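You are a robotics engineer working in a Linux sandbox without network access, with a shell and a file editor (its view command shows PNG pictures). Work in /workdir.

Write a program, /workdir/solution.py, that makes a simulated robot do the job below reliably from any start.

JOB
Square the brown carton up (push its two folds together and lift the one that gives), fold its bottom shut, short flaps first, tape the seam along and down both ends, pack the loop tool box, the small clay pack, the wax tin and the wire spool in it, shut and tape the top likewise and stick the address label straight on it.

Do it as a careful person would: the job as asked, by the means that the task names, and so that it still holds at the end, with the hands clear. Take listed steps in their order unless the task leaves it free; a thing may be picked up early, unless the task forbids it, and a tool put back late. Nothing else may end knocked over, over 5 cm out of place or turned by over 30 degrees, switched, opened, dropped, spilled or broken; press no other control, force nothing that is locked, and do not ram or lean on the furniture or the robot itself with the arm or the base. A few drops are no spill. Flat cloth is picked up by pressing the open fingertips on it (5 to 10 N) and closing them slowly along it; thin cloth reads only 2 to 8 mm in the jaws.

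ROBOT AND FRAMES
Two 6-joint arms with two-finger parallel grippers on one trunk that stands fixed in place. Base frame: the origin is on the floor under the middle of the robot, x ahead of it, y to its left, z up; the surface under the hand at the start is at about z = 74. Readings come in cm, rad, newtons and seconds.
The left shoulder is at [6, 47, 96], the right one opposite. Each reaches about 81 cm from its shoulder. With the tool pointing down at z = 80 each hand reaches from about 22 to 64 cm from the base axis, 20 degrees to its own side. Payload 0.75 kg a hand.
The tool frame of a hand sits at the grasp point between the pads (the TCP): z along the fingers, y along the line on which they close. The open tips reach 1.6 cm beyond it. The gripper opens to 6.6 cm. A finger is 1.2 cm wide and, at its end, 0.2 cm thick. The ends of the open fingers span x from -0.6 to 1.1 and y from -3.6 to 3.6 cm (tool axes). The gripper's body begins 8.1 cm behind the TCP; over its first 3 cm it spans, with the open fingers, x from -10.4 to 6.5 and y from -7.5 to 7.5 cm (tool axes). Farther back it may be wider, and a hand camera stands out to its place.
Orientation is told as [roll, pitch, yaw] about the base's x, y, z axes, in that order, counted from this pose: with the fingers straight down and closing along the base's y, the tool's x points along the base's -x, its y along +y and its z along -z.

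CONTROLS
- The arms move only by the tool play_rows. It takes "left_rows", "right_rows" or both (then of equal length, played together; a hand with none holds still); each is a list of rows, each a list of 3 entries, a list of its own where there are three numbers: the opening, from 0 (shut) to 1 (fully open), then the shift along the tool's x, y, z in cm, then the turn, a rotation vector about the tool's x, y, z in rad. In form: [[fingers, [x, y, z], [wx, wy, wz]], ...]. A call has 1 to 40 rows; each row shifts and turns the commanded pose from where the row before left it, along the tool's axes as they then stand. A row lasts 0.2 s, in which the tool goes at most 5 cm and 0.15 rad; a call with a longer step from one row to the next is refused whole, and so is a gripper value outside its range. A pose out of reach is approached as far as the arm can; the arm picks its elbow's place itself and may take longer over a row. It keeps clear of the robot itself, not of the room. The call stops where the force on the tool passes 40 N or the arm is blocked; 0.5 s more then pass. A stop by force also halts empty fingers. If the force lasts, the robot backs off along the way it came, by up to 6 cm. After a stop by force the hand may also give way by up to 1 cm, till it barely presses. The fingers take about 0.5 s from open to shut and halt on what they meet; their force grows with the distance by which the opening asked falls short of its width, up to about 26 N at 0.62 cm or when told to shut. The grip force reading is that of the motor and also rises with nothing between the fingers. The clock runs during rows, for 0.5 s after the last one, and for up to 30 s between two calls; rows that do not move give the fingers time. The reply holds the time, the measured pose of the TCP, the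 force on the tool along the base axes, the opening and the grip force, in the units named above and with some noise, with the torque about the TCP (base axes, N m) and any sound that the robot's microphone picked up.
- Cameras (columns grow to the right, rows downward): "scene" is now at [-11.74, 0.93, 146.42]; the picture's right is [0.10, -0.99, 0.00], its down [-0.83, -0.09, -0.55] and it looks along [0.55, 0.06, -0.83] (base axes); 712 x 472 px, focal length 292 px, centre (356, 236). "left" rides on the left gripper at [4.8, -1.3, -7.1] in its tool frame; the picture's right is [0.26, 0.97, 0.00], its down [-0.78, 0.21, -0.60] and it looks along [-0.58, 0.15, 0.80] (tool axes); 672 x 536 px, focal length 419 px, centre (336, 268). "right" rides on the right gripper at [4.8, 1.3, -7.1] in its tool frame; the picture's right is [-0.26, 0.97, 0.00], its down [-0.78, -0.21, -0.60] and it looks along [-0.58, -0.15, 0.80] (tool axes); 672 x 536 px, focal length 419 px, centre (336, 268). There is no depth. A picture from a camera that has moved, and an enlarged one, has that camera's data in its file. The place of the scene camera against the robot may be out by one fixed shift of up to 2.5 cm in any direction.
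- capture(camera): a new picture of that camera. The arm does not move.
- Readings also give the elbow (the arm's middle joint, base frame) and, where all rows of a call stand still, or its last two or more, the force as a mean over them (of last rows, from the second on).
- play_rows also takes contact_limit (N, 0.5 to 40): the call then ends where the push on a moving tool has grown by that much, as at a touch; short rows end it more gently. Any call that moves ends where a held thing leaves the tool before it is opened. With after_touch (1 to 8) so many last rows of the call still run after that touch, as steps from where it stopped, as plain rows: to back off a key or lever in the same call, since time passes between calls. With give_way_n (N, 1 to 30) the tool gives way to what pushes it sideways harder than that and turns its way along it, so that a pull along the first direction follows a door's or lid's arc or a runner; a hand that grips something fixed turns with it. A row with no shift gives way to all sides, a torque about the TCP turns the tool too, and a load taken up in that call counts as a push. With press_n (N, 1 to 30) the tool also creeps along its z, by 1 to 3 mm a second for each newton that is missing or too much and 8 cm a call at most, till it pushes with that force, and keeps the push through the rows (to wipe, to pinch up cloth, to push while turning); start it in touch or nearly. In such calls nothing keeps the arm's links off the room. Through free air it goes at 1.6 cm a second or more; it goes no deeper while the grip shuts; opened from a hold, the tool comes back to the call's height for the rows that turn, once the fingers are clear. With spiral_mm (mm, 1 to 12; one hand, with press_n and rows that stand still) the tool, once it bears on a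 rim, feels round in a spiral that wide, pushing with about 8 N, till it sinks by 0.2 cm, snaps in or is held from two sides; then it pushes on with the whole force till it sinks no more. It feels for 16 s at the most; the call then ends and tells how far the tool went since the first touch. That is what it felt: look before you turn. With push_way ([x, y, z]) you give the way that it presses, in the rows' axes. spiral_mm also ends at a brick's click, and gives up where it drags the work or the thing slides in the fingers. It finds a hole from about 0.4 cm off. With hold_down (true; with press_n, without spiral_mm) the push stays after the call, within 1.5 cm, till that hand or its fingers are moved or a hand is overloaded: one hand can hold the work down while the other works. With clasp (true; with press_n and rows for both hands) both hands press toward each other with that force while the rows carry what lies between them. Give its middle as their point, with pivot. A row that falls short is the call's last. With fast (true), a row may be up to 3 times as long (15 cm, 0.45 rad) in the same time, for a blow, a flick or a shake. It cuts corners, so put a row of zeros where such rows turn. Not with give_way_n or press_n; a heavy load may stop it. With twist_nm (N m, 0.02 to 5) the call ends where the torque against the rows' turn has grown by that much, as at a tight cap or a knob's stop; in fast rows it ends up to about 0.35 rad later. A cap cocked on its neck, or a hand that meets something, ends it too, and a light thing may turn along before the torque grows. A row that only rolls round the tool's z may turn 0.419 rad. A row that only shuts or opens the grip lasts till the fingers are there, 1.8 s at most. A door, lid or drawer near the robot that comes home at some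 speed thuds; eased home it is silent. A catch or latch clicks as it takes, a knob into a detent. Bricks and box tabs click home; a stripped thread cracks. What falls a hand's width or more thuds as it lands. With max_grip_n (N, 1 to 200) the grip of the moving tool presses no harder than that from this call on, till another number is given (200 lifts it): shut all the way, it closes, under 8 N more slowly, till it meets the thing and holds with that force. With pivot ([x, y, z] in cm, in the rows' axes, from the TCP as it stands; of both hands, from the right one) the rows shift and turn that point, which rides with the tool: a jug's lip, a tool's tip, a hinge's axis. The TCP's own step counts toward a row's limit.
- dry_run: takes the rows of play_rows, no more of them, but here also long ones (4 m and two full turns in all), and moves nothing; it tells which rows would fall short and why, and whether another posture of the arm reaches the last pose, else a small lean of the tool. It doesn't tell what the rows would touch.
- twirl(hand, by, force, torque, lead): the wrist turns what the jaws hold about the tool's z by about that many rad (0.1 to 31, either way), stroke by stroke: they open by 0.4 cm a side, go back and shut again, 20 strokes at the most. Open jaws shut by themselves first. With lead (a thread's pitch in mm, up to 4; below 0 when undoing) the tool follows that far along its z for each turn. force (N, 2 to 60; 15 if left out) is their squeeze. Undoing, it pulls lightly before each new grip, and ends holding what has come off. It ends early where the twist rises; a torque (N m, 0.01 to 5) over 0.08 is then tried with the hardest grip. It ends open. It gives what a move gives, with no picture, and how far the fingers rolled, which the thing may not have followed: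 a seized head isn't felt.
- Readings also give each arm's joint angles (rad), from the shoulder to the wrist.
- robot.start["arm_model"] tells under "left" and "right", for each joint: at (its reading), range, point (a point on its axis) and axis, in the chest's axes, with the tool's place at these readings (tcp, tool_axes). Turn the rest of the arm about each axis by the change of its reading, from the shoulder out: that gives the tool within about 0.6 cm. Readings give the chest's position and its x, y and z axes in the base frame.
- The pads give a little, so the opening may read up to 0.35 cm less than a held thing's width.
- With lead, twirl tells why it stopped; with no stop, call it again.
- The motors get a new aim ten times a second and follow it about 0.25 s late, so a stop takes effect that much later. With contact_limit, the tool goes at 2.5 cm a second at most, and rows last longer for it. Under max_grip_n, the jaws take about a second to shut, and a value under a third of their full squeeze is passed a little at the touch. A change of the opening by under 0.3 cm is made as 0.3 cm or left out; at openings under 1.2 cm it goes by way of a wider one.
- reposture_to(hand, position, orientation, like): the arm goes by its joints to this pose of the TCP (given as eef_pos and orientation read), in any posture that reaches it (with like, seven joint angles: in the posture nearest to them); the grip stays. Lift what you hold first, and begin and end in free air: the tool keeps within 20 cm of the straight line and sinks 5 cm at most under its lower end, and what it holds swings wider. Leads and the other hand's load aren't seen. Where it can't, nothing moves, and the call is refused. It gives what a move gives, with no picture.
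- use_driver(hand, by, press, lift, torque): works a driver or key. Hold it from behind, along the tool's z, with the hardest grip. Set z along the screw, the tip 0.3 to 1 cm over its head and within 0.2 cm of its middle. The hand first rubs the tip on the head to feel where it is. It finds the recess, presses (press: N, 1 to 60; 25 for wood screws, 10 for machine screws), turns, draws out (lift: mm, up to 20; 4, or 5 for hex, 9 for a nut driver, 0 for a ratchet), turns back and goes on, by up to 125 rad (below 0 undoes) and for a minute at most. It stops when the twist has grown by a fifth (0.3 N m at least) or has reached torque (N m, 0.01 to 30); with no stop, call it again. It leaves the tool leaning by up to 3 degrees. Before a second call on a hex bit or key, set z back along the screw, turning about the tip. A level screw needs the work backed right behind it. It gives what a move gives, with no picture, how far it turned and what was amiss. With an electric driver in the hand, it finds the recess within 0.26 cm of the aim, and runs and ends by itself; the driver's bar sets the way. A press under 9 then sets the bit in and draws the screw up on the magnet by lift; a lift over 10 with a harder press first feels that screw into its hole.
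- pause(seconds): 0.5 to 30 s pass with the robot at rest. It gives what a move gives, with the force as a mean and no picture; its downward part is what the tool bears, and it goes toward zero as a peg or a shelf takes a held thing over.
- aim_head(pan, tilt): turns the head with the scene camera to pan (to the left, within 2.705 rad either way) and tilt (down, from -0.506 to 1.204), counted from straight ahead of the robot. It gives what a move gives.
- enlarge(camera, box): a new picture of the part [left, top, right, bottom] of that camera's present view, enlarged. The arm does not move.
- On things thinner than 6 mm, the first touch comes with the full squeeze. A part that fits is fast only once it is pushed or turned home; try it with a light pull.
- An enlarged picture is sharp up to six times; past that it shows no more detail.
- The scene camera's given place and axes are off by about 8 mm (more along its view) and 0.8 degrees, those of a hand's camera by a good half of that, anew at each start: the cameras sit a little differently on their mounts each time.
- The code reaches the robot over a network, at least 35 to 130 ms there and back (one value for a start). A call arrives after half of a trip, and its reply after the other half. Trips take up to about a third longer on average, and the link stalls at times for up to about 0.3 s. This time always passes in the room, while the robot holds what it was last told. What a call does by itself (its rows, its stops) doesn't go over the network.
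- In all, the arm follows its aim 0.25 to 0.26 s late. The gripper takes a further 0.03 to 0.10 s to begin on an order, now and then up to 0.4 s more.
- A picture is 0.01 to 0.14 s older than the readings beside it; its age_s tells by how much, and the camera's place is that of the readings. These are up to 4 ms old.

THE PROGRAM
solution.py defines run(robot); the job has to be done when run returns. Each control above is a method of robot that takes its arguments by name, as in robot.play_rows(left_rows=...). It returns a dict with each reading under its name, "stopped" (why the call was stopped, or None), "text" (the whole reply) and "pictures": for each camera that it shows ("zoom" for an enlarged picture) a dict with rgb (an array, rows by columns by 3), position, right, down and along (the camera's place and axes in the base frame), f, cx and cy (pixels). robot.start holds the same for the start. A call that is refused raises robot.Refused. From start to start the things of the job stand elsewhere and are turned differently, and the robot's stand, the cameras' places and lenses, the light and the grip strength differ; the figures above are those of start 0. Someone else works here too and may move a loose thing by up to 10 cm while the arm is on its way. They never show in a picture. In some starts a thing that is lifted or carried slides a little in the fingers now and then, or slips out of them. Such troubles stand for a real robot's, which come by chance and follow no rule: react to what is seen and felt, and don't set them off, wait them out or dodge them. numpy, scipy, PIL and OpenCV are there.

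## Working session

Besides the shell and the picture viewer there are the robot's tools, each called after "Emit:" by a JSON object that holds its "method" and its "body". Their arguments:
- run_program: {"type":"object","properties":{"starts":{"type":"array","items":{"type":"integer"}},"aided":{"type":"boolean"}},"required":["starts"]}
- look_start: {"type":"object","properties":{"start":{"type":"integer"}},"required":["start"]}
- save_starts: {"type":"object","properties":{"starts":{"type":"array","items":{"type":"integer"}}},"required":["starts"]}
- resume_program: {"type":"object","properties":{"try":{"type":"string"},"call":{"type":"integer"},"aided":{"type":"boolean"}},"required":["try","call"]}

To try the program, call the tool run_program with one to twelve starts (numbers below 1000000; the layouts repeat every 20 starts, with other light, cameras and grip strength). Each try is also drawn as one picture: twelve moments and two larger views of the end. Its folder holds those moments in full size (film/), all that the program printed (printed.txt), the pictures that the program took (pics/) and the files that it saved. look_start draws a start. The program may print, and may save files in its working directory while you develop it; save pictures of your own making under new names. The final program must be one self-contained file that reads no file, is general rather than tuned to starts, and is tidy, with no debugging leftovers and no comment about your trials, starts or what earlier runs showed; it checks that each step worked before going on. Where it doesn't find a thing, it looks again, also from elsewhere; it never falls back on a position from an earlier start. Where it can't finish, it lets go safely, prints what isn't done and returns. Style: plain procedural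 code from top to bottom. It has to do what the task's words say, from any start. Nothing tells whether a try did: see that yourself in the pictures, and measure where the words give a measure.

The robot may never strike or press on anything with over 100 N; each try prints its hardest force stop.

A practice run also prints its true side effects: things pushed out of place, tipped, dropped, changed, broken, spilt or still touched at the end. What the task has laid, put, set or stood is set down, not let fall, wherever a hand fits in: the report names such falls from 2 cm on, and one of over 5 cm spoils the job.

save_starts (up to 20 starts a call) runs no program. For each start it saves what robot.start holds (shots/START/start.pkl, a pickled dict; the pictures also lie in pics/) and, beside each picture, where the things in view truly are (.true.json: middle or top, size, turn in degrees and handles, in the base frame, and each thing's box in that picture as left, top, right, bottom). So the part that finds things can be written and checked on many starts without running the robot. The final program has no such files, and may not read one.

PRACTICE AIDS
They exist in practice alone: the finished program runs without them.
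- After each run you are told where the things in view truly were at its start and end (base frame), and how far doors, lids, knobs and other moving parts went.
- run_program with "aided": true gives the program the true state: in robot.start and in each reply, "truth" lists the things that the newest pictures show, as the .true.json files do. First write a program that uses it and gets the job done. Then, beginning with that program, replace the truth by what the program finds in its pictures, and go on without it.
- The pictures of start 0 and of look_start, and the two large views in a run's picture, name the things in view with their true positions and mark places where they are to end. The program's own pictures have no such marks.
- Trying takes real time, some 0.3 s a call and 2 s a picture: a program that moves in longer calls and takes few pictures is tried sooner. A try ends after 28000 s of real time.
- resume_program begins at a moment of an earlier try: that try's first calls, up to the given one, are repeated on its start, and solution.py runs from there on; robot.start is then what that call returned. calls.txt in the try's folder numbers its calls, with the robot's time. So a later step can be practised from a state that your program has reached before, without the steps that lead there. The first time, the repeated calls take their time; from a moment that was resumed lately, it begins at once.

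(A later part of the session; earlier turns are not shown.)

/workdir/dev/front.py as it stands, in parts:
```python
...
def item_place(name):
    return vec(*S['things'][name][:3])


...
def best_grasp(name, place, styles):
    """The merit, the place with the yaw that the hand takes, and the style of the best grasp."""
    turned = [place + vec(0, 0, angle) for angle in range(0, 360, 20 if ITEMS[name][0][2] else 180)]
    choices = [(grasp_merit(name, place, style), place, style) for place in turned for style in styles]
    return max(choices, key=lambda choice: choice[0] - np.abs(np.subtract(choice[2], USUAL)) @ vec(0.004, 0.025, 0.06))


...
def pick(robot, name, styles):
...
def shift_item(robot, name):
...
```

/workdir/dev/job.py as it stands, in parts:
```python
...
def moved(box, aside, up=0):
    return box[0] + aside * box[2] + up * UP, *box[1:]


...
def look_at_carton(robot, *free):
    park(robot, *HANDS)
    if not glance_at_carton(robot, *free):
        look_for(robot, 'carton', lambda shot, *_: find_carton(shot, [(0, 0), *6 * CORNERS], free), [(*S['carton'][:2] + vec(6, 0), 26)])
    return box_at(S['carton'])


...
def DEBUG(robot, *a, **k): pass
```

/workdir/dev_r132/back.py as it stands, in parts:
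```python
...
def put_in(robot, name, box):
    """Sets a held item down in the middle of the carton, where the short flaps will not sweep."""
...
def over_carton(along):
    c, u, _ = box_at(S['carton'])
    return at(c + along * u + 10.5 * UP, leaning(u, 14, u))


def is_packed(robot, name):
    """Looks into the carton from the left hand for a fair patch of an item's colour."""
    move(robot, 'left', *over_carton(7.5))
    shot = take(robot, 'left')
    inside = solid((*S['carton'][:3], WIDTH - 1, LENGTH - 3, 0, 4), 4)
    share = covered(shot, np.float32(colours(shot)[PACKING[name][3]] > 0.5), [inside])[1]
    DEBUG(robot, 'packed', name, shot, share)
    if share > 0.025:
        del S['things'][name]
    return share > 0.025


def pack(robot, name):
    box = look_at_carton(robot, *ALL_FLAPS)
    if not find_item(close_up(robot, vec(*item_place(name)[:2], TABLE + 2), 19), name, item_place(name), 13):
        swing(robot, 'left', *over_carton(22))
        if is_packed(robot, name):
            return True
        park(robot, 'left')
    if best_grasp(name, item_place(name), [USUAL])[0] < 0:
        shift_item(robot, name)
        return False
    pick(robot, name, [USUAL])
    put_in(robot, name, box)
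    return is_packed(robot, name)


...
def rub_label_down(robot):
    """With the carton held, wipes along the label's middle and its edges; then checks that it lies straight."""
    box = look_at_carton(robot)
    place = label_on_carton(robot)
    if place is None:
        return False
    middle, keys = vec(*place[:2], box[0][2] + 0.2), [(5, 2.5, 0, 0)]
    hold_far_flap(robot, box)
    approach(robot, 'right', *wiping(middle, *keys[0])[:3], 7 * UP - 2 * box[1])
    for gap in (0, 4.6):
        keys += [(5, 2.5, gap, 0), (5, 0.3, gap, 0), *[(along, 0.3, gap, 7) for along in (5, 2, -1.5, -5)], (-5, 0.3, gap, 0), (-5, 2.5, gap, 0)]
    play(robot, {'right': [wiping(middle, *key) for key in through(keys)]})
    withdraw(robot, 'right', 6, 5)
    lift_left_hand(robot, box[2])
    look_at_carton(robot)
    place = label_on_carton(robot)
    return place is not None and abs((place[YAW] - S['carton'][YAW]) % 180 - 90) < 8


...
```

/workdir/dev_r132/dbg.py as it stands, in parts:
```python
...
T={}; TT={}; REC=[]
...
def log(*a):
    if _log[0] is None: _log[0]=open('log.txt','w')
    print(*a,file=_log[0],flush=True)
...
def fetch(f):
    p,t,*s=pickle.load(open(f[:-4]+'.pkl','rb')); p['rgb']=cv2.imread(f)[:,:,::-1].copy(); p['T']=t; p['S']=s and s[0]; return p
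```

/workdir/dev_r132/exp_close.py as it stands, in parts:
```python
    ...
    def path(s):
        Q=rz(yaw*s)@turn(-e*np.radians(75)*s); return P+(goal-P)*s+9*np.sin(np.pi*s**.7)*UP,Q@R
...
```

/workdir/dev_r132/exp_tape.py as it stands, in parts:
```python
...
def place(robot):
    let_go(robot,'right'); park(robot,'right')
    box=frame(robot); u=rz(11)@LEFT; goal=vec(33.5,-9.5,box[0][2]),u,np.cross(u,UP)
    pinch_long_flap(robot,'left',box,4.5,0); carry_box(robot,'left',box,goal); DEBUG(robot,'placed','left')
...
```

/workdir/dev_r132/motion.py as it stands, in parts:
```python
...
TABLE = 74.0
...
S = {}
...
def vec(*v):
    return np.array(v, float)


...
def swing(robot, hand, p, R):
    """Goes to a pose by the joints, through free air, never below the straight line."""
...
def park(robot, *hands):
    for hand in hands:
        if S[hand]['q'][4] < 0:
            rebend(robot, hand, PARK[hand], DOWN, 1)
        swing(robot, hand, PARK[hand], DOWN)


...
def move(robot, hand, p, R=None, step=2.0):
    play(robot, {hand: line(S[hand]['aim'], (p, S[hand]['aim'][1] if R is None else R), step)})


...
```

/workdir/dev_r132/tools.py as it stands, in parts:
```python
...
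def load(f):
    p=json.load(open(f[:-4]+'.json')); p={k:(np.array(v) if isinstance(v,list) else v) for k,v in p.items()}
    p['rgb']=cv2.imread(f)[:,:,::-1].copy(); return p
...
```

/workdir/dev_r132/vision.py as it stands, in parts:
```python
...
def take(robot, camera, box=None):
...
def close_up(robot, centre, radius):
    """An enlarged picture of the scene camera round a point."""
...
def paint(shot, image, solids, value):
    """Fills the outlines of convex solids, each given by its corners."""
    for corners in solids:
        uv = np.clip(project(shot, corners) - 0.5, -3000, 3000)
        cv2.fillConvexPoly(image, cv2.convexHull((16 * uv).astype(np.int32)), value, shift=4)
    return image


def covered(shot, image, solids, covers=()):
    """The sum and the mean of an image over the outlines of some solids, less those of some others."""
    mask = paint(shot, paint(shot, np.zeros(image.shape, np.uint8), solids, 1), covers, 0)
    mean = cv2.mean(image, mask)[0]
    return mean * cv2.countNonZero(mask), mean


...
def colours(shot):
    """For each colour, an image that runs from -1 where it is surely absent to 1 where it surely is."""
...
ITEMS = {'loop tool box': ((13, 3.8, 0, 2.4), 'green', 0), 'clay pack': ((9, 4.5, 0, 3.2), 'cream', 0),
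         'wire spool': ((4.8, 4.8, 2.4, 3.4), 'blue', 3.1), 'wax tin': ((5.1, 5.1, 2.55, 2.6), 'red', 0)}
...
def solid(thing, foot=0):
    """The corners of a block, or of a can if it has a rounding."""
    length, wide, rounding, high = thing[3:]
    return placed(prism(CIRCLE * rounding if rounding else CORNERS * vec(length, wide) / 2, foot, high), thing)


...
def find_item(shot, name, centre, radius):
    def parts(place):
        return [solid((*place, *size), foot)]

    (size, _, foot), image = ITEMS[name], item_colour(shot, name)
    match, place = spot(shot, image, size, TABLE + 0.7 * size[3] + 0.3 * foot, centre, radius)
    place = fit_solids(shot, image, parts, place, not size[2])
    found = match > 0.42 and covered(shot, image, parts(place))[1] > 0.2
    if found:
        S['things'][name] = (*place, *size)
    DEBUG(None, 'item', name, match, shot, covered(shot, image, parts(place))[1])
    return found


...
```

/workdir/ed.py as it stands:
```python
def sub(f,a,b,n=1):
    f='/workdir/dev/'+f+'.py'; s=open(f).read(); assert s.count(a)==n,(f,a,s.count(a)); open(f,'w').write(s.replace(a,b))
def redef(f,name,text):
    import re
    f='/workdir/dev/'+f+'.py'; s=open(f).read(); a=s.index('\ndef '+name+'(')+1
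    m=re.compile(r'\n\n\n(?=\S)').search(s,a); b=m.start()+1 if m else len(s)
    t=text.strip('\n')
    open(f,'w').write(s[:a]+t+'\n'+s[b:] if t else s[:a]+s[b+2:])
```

View /workdir/v/a.png

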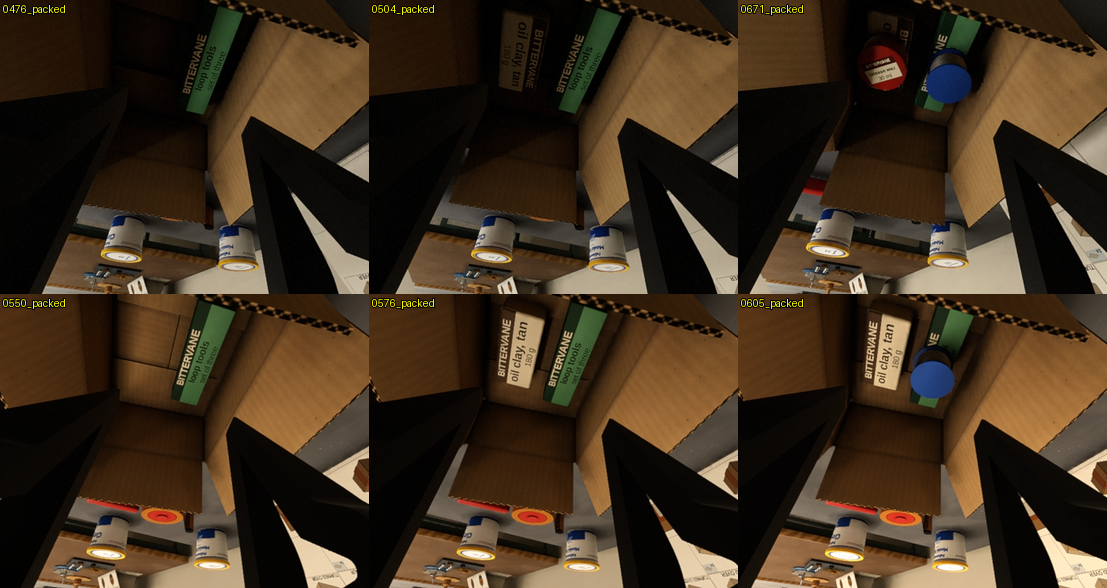

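```bash
cd /workdir; cat > /tmp/pk2.py <<'E'
import sys,glob,re,os
sys.path.insert(0,'/workdir/dev')
from dbg import *
import pickle
out=pickle.load(open('/tmp/pk.pkl','rb'))
PACKING = {'loop tool box': (3.2, 0, 14, 'green'), 'clay pack': (-3.2, 0, -14, 'pale'),
           'wire spool': (3, 2.6, 10, 'blue'), 'wax tin': (-3.2, 3.3, -10, 'red')}
rows=[]
for f,name,l in out:
    p=fetch(f)
    if not p['S']: continue
    c=p['S']['carton']
    rgb=cv2.GaussianBlur(p['rgb'].astype(np.float32),(0,0),1.5)
    tint=np.log((rgb[...,[0,2]]+1)/(rgb[...,1:2]+1))
    cardmask=paint(p,np.zeros(rgb.shape[:2],np.uint8),[solid((*c[:3],15,22,0,16))],1)>0
    ok=cardmask&(rgb[...,0]>30)&(tint[...,0]-tint[...,1]>0.4)
    card=np.median(tint[ok],0)
    size=ITEMS[name][0]; aside,level=PACKING[name][:2]
    u=rz(c[2])@vec(0,1,0); w=np.cross(u,UP)
    mid=vec(*c[:2],0)+aside*w
    top=solid((mid[0],mid[1],c[2]+90,size[0]*.6,size[1]*.6,size[2]*.6,level+size[3]+.3),level+size[3]+.2)
    m=paint(p,np.zeros(rgb.shape[:2],np.uint8),[top],1)>0
    if m.sum()<50: continue
    rows.append((name,f.split('/')[-3],card,np.median(tint[m],0)-card,np.median(rgb[m].mean(1))))
for name in PACKING:
    R=[r for r in rows if r[0]==name]
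    print(name,len(R),'card',np.percentile([r[2] for r in R],(0,50,100),axis=0).T.round(2).tolist())
    print('   d',np.percentile([r[3] for r in R],(0,10,50,90,100),axis=0).T.round(2).tolist(),'level',np.percentile([r[4] for r in R],(0,10,50,100)).round())
for r in rows:
    if '106' in r[1]: print(r)
E
python3 /tmp/pk2.py
```

```text
loop tool box 49 card [[0.31, 0.38, 0.5], [-0.83, -0.67, -0.46]]
   d [[-0.9, -0.85, -0.82, -0.78, -0.74], [-0.02, 0.16, 0.19, 0.27, 0.3]] level [ 34.  68.  82. 116.]
clay pack 51 card [[0.32, 0.38, 0.5], [-0.84, -0.69, -0.46]]
   d [[-0.36, -0.34, -0.31, -0.26, 0.02], [-0.11, 0.35, 0.47, 0.55, 0.59]] level [ 26. 107. 145. 200.]
wire spool 47 card [[0.31, 0.39, 0.51], [-0.86, -0.71, -0.47]]
   d [[-1.33, -1.16, -1.09, -1.02, -0.95], [1.26, 1.29, 1.4, 1.49, 1.56]] level [ 50.  69.  79. 117.]
wax tin 47 card [[0.32, 0.4, 0.51], [-0.84, -0.68, -0.47]]
   d [[-0.36, -0.33, -0.3, -0.27, -0.19], [0.38, 0.42, 0.47, 0.55, 0.57]] level [ 97. 115. 143. 178.]
('loop tool box', '133_start106', array([ 0.37, -0.64], dtype=float32), array([-0.86, -0.02], dtype=float32), np.float32(34.17748))
('clay pack', '133_start106', array([ 0.35, -0.64], dtype=float32), array([-0.  , -0.06], dtype=float32), np.float32(26.268684))
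('clay pack', '133_start106', array([ 0.34, -0.61], dtype=float32), array([ 0.01, -0.09], dtype=float32), np.float32(26.828981))
('clay pack', '133_start106', array([ 0.37, -0.71], dtype=float32), array([-0.01,  0.  ], dtype=float32), np.float32(26.90847))
('clay pack', '133_start106', array([ 0.36, -0.68], dtype=float32), array([-0.01, -0.01], dtype=float32), np.float32(27.347076))
('clay pack', '133_start106', array([ 0.32, -0.59], dtype=float32), array([ 0.02, -0.11], dtype=float32), np.float32(31.905024))
('wire spool', '133_start106', array([ 0.41, -0.73], dtype=float32), array([-1.33,  1.56], dtype=float32), np.float32(50.338867))
('wax tin', '133_start106', array([ 0.42, -0.72], dtype=float32), array([-0.25,  0.43], dtype=float32), np.float32(103.959656))
```

```bash
cd /workdir; cat /tmp/snd.py 2>/dev/null | head -30 || cat v/snd.py; grep -h "rip" runs/133_start116/log.txt | head -4 | cut -c1-250; python3 /tmp/snd.py "133_start11[68]" | cut -c1-220; grep -n "heard" dev/motion.py
```

```text
import re,glob,sys
nums=lambda s:[float(x) for x in re.findall(r'-?\d+\.?\d*',s)]
for d in sorted(glob.glob('runs/'+sys.argv[1])):
    row=[];k=0;on=False
    for l in open(d+'/log.txt',errors='ignore'):
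        m=re.match(r'\[\d+\] tape (down|wall|cut|\[[^]]*\])',l)
        if 'note slant' in l: on=True
        if m: n=nums(m[1]); row.append('|'+(m[1] if not n else str(round(n[0])))+'|')
        elif 'heard' in l and on: row.append(re.sub(r"[^a-z0-9,]",'',l.split('heard')[1])[:24].replace('rip','r').replace('snap','S'))
        if 'note tint' in l:
            on=False; row.append(''.join('#' if x>1.2 else '.' for x in nums(l.split(']',1)[1]))); k+=1
            if k%3==0: print(d[-3:],*row); row=[]
  [312] TEXT ['heard: rip']
  [317] TEXT ['heard: rip']
  [320] TEXT ['heard: rip']
  [321] TEXT ['heard: rip']
116 |-2| r |wall| r |down| r r r |9| r r r r r r |22| |24| r,r |wall| |cut| S ######### ### ###
116 ### ... ...
116 ### ... ...
116 |-2| r,S |wall| r |down| r r r |9| r r,r r r r r |22| |24| r,r,S,r |wall| r |cut| S ######### ### ..#
116 |-2| r,S |wall| r |down| r r r |9| r r r r r r |22| |24| r,r,S,r |wall| r |cut| S ######### ### ..#
116 |-2| r,r,S,r,r |wall| r |down| r r r |9| r r r r r r |22| |24| r,r,S,r |wall| r |cut| S ######### ### ###
118 |-2| r,r |wall| r |down| r r r |9| r r r r r r |22| |24| r |wall| |cut| S ######### ### ###
118 ### ... ...
118 ### ... ...
118 |-2| r,S |wall| r |down| r r r |9| r r r r r r |22| |24| r,r,S,r |wall| |cut| S ######### ### ..#
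118 |-2| r,S,r,S |wall| r |down| r r r |9| r r r r r r |22| |24| r,r,S,r |wall| r |cut| S ######### ### ..#
118 |-2| r,S,r,r,S,ri |wall| |down| r r r |9| r r r r r r |22| |24| r,r,S,r |wall| r |cut| S ######### ### ###
```

```bash
cd /workdir; sed -i 's/\[:24\]/[:60]/' /tmp/snd.py; python3 /tmp/snd.py "13[23]_*" | grep "|" | cut -c1-200; grep -n "heard\|text'\]" dev/*.py | grep -v "exp_\|_old\|dbg" | cut -c1-200
```

```text
104 |-2| r |wall| r |down| r r r |9| r r r r r r |22| |24| r,r |wall| |cut| S ######### ##. ###
104 r |down| r r r |9| r r r r r r |22| |24| r |wall| |cut| S ######### ##. ###
104 r |down| r r r |9| r r r r r r |22| |24| |wall| r |cut| S ######### ##. ###
104 r |down| r r r |9| r r r r r r |22| |24| r,r |wall| |cut| S ######### ##. ###
104 r |down| r r r |9| r r r r r r |22| |24| r |wall| r,r |cut| r S ######### ##. ###
104 r |down| r r r |9| r r r r r r |22| |24| r |wall| r |cut| S ######### ##. ###
105 |-2| r,r |wall| r |down| r r r |9| r r r r r r |22| |24| r,r |wall| |cut| S ######### ### ###
105 |-2| |wall| r |down| r r r |9| r r r r r r |22| |24| r,r,S,r |wall| r |cut| S ######### ### ..#
105 |-2| |wall| r |down| r r r |9| r r r,r r r r |22| |24| r,r |wall| S,r |cut| S ######### ### ..#
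105 |-2| r,S,r,S,r,r |wall| r |down| r r r |9| r r r r r r |22| |24| r,r |wall| S,r |cut| S ######### ### ###
106 |-2| r,r |wall| r |down| r r r |9| r r r r r r |22| |24| |wall| |cut| S ######### ... ###
106 r |down| r r r |9| r r r r r r |22| |24| r,r |wall| |cut| S ######### ### ###
107 |-2| r,r |wall| r |down| r r r |9| r r r r r r |22| |24| r,r |wall| |cut| S ######### ### ###
107 |-2| r,S,r,r,S,r,r |wall| r |down| r r r |9| r r r r r r |22| |24| r,r |wall| S,r |cut| S ######### ### ###
108 |-2| r,r |wall| r |down| r r r |9| r r r r r r |22| |24| r,r |wall| |cut| S ######### ### ###
108 |-2| r,S,r,r,S,r,r |wall| r |down| r r r |9| r r r r r r |22| |24| r,r,S,r |wall| r |cut| S ######### ### ###
109 |-2| r |wall| r |down| r r r |9| r r r r r r |22| |24| r,r |wall| |cut| S ######### ### ###
109 |-2| r,r,S,r,r |wall| r |down| r r r |9| r,r r r r r |22| |24| r,r,S,r |wall| r |cut| S ######### ### ###
110 |-2| r,r |wall| r |down| r r r |9| r r r r r r |22| |24| r |wall| |cut| S ######### ### ###
110 |-2| r,r |wall| r |down| S,r |9| r r r r r r |22| |24| r,r |wall| S,r |cut| S #..###### ### ###
110 |down| |9| r r r r r r |22| |24| r,S,r |wall| r |cut| S #..###### ### ###
110 |down| |9| r r,r r r r r |22| |24| r,r,S,r |wall| r |cut| S #..###### ### ###
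110 |down| r |9| S,r r r r r r |22| |24| r,r,S,r |wall| r |cut| S #..###### ### ###
110 |down| r |9| S,r r r r r r |22| |24| r |wall| |cut| S #..###### ### ###
110 |down| |9| r r r r r r |22| |24| r,r |wall| S,r |cut| S #..###### ### ###
104 |-2| r |wall| r |down| r r r |9| r r r r r r |22| |24| r |wall| |cut| S ######### ##. ###
104 r |down| r r r |9| r r r r r r |22| |24| r,r |wall| |cut| S ######### ### ###
104 |-2| r,r,S,r,r |wall| r |down| r r r |9| r r r r r r |22| |24| r,r,S,r |wall| r |cut| S ######### ### ###
105 |-2| r,r |wall| r |down| r r r |9| r r r r r r |22| |24| r,r |wall| |cut| S ######### ### ###
105 |-2| |wall| |-2| r,S,r,S,r,r |wall| r |down| r r r |9| r r r r r r |22| |24| r,r,S,r |wall| r |cut| S ######### ### ###
106 |-2| |wall| |-2| r,r |wall| r |down| r r r |9| r r r r r r |22| |24| r,r |wall| |cut| S ######### ### ###
110 |-2| r,r |wall| |down| r r r r |9| r r r r r r |22| |24| r,r |wall| |cut| S ######### ### ###
110 |-2| r,r |wall| r |down| r r r |9| r r r r r r |22| |24| r,r |wall| S,r |cut| S ######### ### ###
112 |-2| r,r |wall| r |down| r r r |9| r r r r r r |22| |24| r,r,r |wall| |cut| S ######### ### ###
112 |-2| r,S,r,S,r,r |wall| r |down| r r r |9| r r r r r r |22| |24| r,r |wall| S,r |cut| S ######### ### ###
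113 |-2| r,r |wall| r |down| r r r |9| r r r r r r |22| |24| r,r |wall| |cut| S ######### ### ###
113 |-2| r,S,r,r,S,r,r |wall| r |down| r r r |9| r r r r r r |22| |24| r,r |wall| S,r |cut| S ######### ### ###
114 |-2| r,r |wall| r |down| r r r |9| r r r r r r |22| |24| r,r,r |wall| |cut| S ######### ### ###
114 |-2| r,S,r,S,r |wall| r |down| r r r |9| r r r r r r |22| |24| r,r,S,r |wall| |cut| S ######### ### ###
115 |-2| r,r,r |wall| |down| r r r |9| r r r,r r r r |22| |24| r,r |wall| |cut| S ######### ### ###
115 |-2| r,S,r,r,S,r,r |wall| r |down| r r r |9| r r r r r r |22| |24| r,r,S,r |wall| r |cut| S ######### ### ###
116 |-2| r |wall| r |down| r r r |9| r r r r r r |22| |24| r,r |wall| |cut| S ######### ### ###
116 |-2| r,S |wall| r |down| r r r |9| r r,r r r r r |22| |24| r,r,S,r |wall| r |cut| S ######### ### ..#
116 |-2| r,S |wall| r |down| r r r |9| r r r r r r |22| |24| r,r,S,r |wall| r |cut| S ######### ### ..#
116 |-2| r,r,S,r,r |wall| r |down| r r r |9| r r r r r r |22| |24| r,r,S,r |wall| r |cut| S ######### ### ###
117 |-2| r,r |wall| r |down| r r r |9| r r r r r r |22| |24| r,r |wall| |cut| S ######### ### ###
117 |-2| r,S,r,r |wall| r |down| r r r |9| r r r r,r r r |22| |24| r,r,S,r |wall| r |cut| S ######### ### ###
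118 |-2| r,r |wall| r |down| r r r |9| r r r r r r |22| |24| r |wall| |cut| S ######### ### ###
118 |-2| r,S |wall| r |down| r r r |9| r r r r r r |22| |24| r,r,S,r |wall| |cut| S ######### ### ..#
118 |-2| r,S,r,S |wall| r |down| r r r |9| r r r r r r |22| |24| r,r,S,r |wall| r |cut| S ######### ### ..#
118 |-2| r,S,r,r,S,r,r |wall| |down| r r r |9| r r r r r r |22| |24| r,r,S,r |wall| r |cut| S ######### ### ###
119 |-2| r,r |wall| r |down| r r r |9| r r r r r r |22| |24| r,r |wall| |cut| S ######### ### ###
119 |-2| r,S,r,S,r,r |wall| r |down| r r r |9| r r r r r r |22| |24| r,r,S,r |wall| r |cut| S ######### ### ###
dev/hooks.py:57:        robot=Counter(robot,n); S.clear(); S.update(state,heard=[]); T.update(t); TT.update(tt)
dev/job.py:528:    """Leads the roller from key to key, offset by what the soft arm has been straying; tells whether tape was heard to unroll."""
dev/job.py:531:    return 'rip' in re.findall(r'\w+', S['read']['text'])
dev/mock.py:23:        r=dict(stopped=None,text='heard: rip'); s.n+=1
dev/motion.py:284:    for hand in re.findall(r'(left|right) hand out of reach', reply['text']):
```

```bash
cd /workdir; cp -r dev dev_r133; cat > /tmp/e.py <<'E'
import sys; sys.path.insert(0,'/workdir')
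from ed import *
sub('job',"""tells whether tape was heard to unroll.\"\"\"""","""tells whether tape unrolled to the last.\"\"\"""")
sub('job',"""    return 'rip' in re.findall(r'\\w+', S['read']['text'])""","""    return re.findall(r'\\b(rip|snap)\\b', S['read']['text'])[-1:] == ['rip']""")
sub('vision',"""    found = match > 0.42 and covered(shot, image, parts(place))[1] > 0.2""","""    found = match > 0.42 and covered(shot, image, parts(place))[1] > 0.2 and place[0] > S['edge'] - 0.5""")
redef('back','is_packed','''def shows_inside(robot, name):
    """Looks into the carton from the left hand for a fair patch of an item's colour."""
    move(robot, 'left', *over_carton(7.5))
    shot = take(robot, 'left')
    inside = solid((*S['carton'][:3], WIDTH - 1, LENGTH - 3, 0, 4), 4)
    share = covered(shot, np.float32(colours(shot)[PACKING[name][3]] > 0.5), [inside])[1]
    DEBUG(robot, 'packed', name, shot, share)
    return share > 0.025


def has_fallen_in(robot, name):
    """Whether an item that is missing from its place on the table lies in the carton."""
    if find_item(close_up(robot, vec(*item_place(name)[:2], TABLE + 2), 19), name, item_place(name), 13):
        return False
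    swing(robot, 'left', *over_carton(22))
    inside = shows_inside(robot, name)
    park(robot, 'left')
    return inside
''')
redef('back','pack','''def pack(robot, name):
    """Packs an item. If shadow hides it in there, it must have been held to the last, and the carton must not have moved."""
    box = look_at_carton(robot, *ALL_FLAPS)
    if not has_fallen_in(robot, name):
        if best_grasp(name, item_place(name), [USUAL])[0] < 0:
            shift_item(robot, name)
            return False
        pick(robot, name, [USUAL])
        put_in(robot, name, box)
        if not shows_inside(robot, name) and np.linalg.norm(look_at_carton(robot, *ALL_FLAPS)[0] - box[0]) > 2:
            return False
    del S['things'][name]
    return True
''')
sub('back',"""    for gap in (0, 4.6):
        keys += [(5, 2.5, gap, 0), (5, 0.3, gap, 0), *[(along, 0.3, gap, 7) for along in (5, 2, -1.5, -5)], (-5, 0.3, gap, 0), (-5, 2.5, gap, 0)]
""","""    for gap in (0, 4.6):
        stroke = [(along, 0.3, gap, 7) for along in (5, 2, -1.5, -5)]
        keys += [(5, 2.5, gap, 0), (5, 0.3, gap, 0), *stroke, (-5, 0.3, gap, 0), (-5, 2.5, gap, 0)]
""")
E
python3 /tmp/e.py; diff -r dev_r133 dev --exclude=__pycache__ | head -80; cat dev/motion.py | sed -n 150,332p
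```

```text
diff -r '--exclude=__pycache__' dev_r133/back.py dev/back.py
48c48
< def is_packed(robot, name):
---
> def shows_inside(robot, name):
55,56d54
<     if share > 0.025:
<         del S['things'][name]
59a58,67
> def has_fallen_in(robot, name):
>     """Whether an item that is missing from its place on the table lies in the carton."""
>     if find_item(close_up(robot, vec(*item_place(name)[:2], TABLE + 2), 19), name, item_place(name), 13):
>         return False
>     swing(robot, 'left', *over_carton(22))
>     inside = shows_inside(robot, name)
>     park(robot, 'left')
>     return inside
> 
> 
60a69
>     """Packs an item. If shadow hides it in there, it must have been held to the last, and the carton must not have moved."""
62,72c71,80
<     if not find_item(close_up(robot, vec(*item_place(name)[:2], TABLE + 2), 19), name, item_place(name), 13):
<         swing(robot, 'left', *over_carton(22))
<         if is_packed(robot, name):
<             return True
<         park(robot, 'left')
<     if best_grasp(name, item_place(name), [USUAL])[0] < 0:
<         shift_item(robot, name)
<         return False
<     pick(robot, name, [USUAL])
<     put_in(robot, name, box)
<     return is_packed(robot, name)
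---
>     if not has_fallen_in(robot, name):
>         if best_grasp(name, item_place(name), [USUAL])[0] < 0:
>             shift_item(robot, name)
>             return False
>         pick(robot, name, [USUAL])
>         put_in(robot, name, box)
>         if not shows_inside(robot, name) and np.linalg.norm(look_at_carton(robot, *ALL_FLAPS)[0] - box[0]) > 2:
>             return False
>     del S['things'][name]
>     return True
184c192,193
<         keys += [(5, 2.5, gap, 0), (5, 0.3, gap, 0), *[(along, 0.3, gap, 7) for along in (5, 2, -1.5, -5)], (-5, 0.3, gap, 0), (-5, 2.5, gap, 0)]
---
>         stroke = [(along, 0.3, gap, 7) for along in (5, 2, -1.5, -5)]
>         keys += [(5, 2.5, gap, 0), (5, 0.3, gap, 0), *stroke, (-5, 0.3, gap, 0), (-5, 2.5, gap, 0)]
diff -r '--exclude=__pycache__' dev_r133/job.py dev/job.py
528c528
<     """Leads the roller from key to key, offset by what the soft arm has been straying; tells whether tape was heard to unroll."""
---
>     """Leads the roller from key to key, offset by what the soft arm has been straying; tells whether tape unrolled to the last."""
531c531
<     return 'rip' in re.findall(r'\w+', S['read']['text'])
---
>     return re.findall(r'\b(rip|snap)\b', S['read']['text'])[-1:] == ['rip']
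diff -r '--exclude=__pycache__' dev_r133/vision.py dev/vision.py
391c391
<     found = match > 0.42 and covered(shot, image, parts(place))[1] > 0.2
---
>     found = match > 0.42 and covered(shot, image, parts(place))[1] > 0.2 and place[0] > S['edge'] - 0.5
    r = S['read']
    return np.array(r[hand + '_eef_pos']), Rot.from_euler('xyz', r[hand + '_orientation']).as_matrix() @ DOWN


def read_joints(hand):
    return np.delete(S['read'][hand + '_joint angles'], 2)


def joints(hand):
    return read_joints(hand) + S[hand]['offset']


def pose(hand):
    return fk(hand, joints(hand))


def tip(hand):
    p, R = pose(hand)
    return p + R @ TIP


def width(hand):
    return S['read'][hand + '_width']


def begin(robot):
    S.clear()
    S.update(read={}, things={}, stance='lying')
    note(robot.start)
    for hand in HANDS:
        S[hand] = dict(offset=np.zeros(6), mount=np.zeros(6), grip=1.0)
        hold(hand, None)
        anchor(robot, hand)
        rest(hand)


def hold(hand, name, least=0):
    """Notes what a hand holds, and the width under which it has been lost."""
    S[hand].update(holds=name, least=least, load=None, contact=TIP)


def rest(hand):
    """Takes the place where the arm stands for its aim."""
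    arm = S[hand]
    arm.update(aim=pose(hand), q=joints(hand), way=np.zeros(6), trim=np.zeros(6), push=np.zeros(3), strain=np.zeros(6),
               goal=(*arm['sent'], arm['grip']))


def command(hand, q):
    """The pose to ask for so that the soft, rubbing joints come to rest at q, bearing their load and pushing as wanted."""
    arm = S[hand]
    p, R = fk(hand, q)
    strain = leverage(hand, q, p + R @ arm['contact']) @ arm['push'] / STIFFNESS
    if arm['load'] is not None:
        strain += arm['load'][0] * leverage(hand, q, p + R @ arm['load'][1])[:, 2] / STIFFNESS
    arm.update(way=np.clip(arm['way'] + (q - arm['q'] + strain - arm['strain']) / 0.004, -1, 1), q=q, strain=strain)
    torque = weight(hand, q)
    lead = arm['way'] * (FRICTION + LOAD_FRICTION * np.abs(torque)) - SAG * torque + strain + arm['trim']
    return fk(hand, q - arm['offset'] + lead)


def rebend(robot, hand, p, R, flip):
    """Goes to a pose high in free air, with the wrist bent to the given side."""
    arm, q = S[hand], ik(hand, p, R, flip) - S[hand]['offset']
    arm['sent'] = fk(hand, q)
    note(robot.reposture_to(hand=hand, position=arm['sent'][0].tolist(), like=np.insert(q, 2, 0).tolist(),
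                            orientation=Rot.from_matrix(arm['sent'][1] @ DOWN.T).as_euler('xyz').tolist()))
    rest(hand)


def swing(robot, hand, p, R):
    """Goes to a pose by the joints, through free air, never below the straight line."""
    arm = S[hand]
    start, goal = arm['q'], ik(hand, p, R, np.sign(arm['q'][4]))
    low, path = arm['aim'][0][2], []
    for t in np.linspace(0, 1, 2 + int(np.abs((goal - start) * vec(2, 2, 1.5, 1, 1, 1)).max() / 0.12))[1:]:
        place, facing = fk(hand, start + (goal - start) * t)
        place[2] = max(place[2], low + (p[2] - low) * t)
        path.append((place, facing))
    arm['trim'] = np.zeros(6)
    play(robot, {hand: path})


def park(robot, *hands):
    for hand in hands:
        if S[hand]['q'][4] < 0:
            rebend(robot, hand, PARK[hand], DOWN, 1)
        swing(robot, hand, PARK[hand], DOWN)


def line(a, b, step=2.0, angle=0.1, count=None):
    w = rotvec(a[1].T @ b[1])
    if count is None:
        count = int(max(1, np.ceil(np.linalg.norm(b[0] - a[0]) / step), np.ceil(np.linalg.norm(w) / angle)))
    return [(a[0] + (b[0] - a[0]) * t, a[1] @ turn(w * t)) for t in np.arange(1, count + 1) / count]


def play(robot, paths, **options):
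    """Leads the hands along lists of poses, in step with each other; a pose may carry an opening and a push."""
    hands, goals = tuple(paths) if options else HANDS, []
    for k in range(max(len(path) for path in paths.values())):
        for hand, path in paths.items():
            arm, point = S[hand], path[min(k, len(path) - 1)]
            arm.update(zip(('aim', 'grip', 'push'), (point[:2], *point[2:])))
            arm['goal'] = (*command(hand, ik(hand, *arm['aim'], np.sign(arm['q'][4]))), float(np.clip(arm['grip'], 0, 1)))
        goals.append({hand: S[hand]['goal'] for hand in hands})
    while goals:
        goals = goals[send(robot, goals, **options):]
        for hand in HANDS:
            if width(hand) < S[hand]['least']:
                lost = S[hand]['holds']
                hold(hand, None)
                raise Mishap(f'the {lost} is not in the {hand} hand')


def send(robot, goals, **options):
    """Plays as many goals as fit into one call and tells how many were reached."""
    trail, reached = {hand: [S[hand]['sent']] for hand in goals[0]}, []
    for k, goal in enumerate(goals):
        pieces = max(len(line(trail[hand][-1], goal[hand], 4.8, 0.145)) for hand in trail)
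        reached += [k] * (pieces - 1) + [k + 1]
        for hand in trail:
            trail[hand] += [(p, R, goal[hand][2]) for p, R in line(trail[hand][-1], goal[hand], count=pieces)]
    rows = {hand + '_rows': [[b[2], (a[1].T @ (b[0] - a[0])).tolist(), rotvec(a[1].T @ b[1]).tolist()]
                             for a, b in zip(poses, poses[1:41])] for hand, poses in trail.items()}
    reply = note(robot.play_rows(**rows, **options))
    why, last = reply['stopped'], min(40, len(reached))
    for hand in trail:
        S[hand]['sent'] = read_pose(hand) if why else trail[hand][last][:2]
    if why:
        row = re.search(r'row (\d+)', why)
        if not (row and 'left the tool' in why):
            raise Mishap(why)
        return min(reached[min(int(row[1]), last) - 1], len(goals) - 1)
    for hand in re.findall(r'(left|right) hand out of reach', reply['text']):
        anchor(robot, hand)
        if hand in trail and np.linalg.norm(S[hand]['sent'][0] - trail[hand][last][0]) > 3.5:
            raise Mishap(f'a pose is out of reach of the {hand} hand')
    return reached[last - 1]


def anchor(robot, hand):
    """Makes the commanded pose known again by sending the arm to where it stands."""
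    r, S[hand]['sent'] = S['read'], read_pose(hand)
    try:
        note(robot.reposture_to(hand=hand, position=list(r[hand + '_eef_pos']), orientation=list(r[hand + '_orientation']),
                                like=list(r[hand + '_joint angles'])))
    except robot.Refused:
        pass


def move(robot, hand, p, R=None, step=2.0):
    play(robot, {hand: line(S[hand]['aim'], (p, S[hand]['aim'][1] if R is None else R), step)})


def shift(robot, hand, d, step=2.0):
    move(robot, hand, S[hand]['aim'][0] + d, step=step)


def grip(robot, hand, opening, rows=2, **options):
    S[hand]['grip'] = opening
    play(robot, {hand: [S[hand]['aim']] * rows}, **options)


def press(robot, hand, push, rows=6):
    """Changes the force with which a hand pushes where it stands."""
    arm = S[hand]
    play(robot, {hand: [(*arm['aim'], arm['grip'], f) for f in np.linspace(arm['push'], push, rows + 1)[1:]]})


def settle(robot, *hands, within=0.15, times=3):
    """Trims the commands till the hands stand at their aims."""
    for _ in range(times):
        off = [h for h in hands if within < np.linalg.norm(pose(h)[0] - S[h]['aim'][0]) < 4]
        if not off:
            break
        for hand in off:
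            arm = S[hand]
            error = arm['q'] - joints(hand)
            worth = np.abs(error) > 0.0015
            arm['way'] = np.where(worth, np.sign(error), arm['way'])
            arm['trim'] = arm['trim'] + error * worth
        play(robot, {hand: [S[hand]['aim']] * 2 for hand in off})
```

```bash
cd /workdir; python3 dev/mock.py "[4,2]" 2>&1 | tail -3; cp solution.py v/stub.py; python3 build.py; wc solution.py; awk 'length>140' solution.py | wc -l; grep -n "DEBUG\|open(" solution.py; python3 -m pyflakes solution.py 2>&1 | head; cp solution.py sol_v2.py
```

```text
4 calls 499 rows 4678 skew 0 
The carton is packed, taped and labelled.
2 calls 484 rows 4545 skew -15 
unused ['run'] twice set() lines 2237 longest 140
  2237  14034 101788 solution.py
0
1871:def push_open(robot, start, squeeze):
1944:        push_open(robot, 0, (20, 24, 17, 27)[S['attempt'] % 4])
1947:        push_open(robot, angle, 5)
python3.13: No module named pyflakes
```

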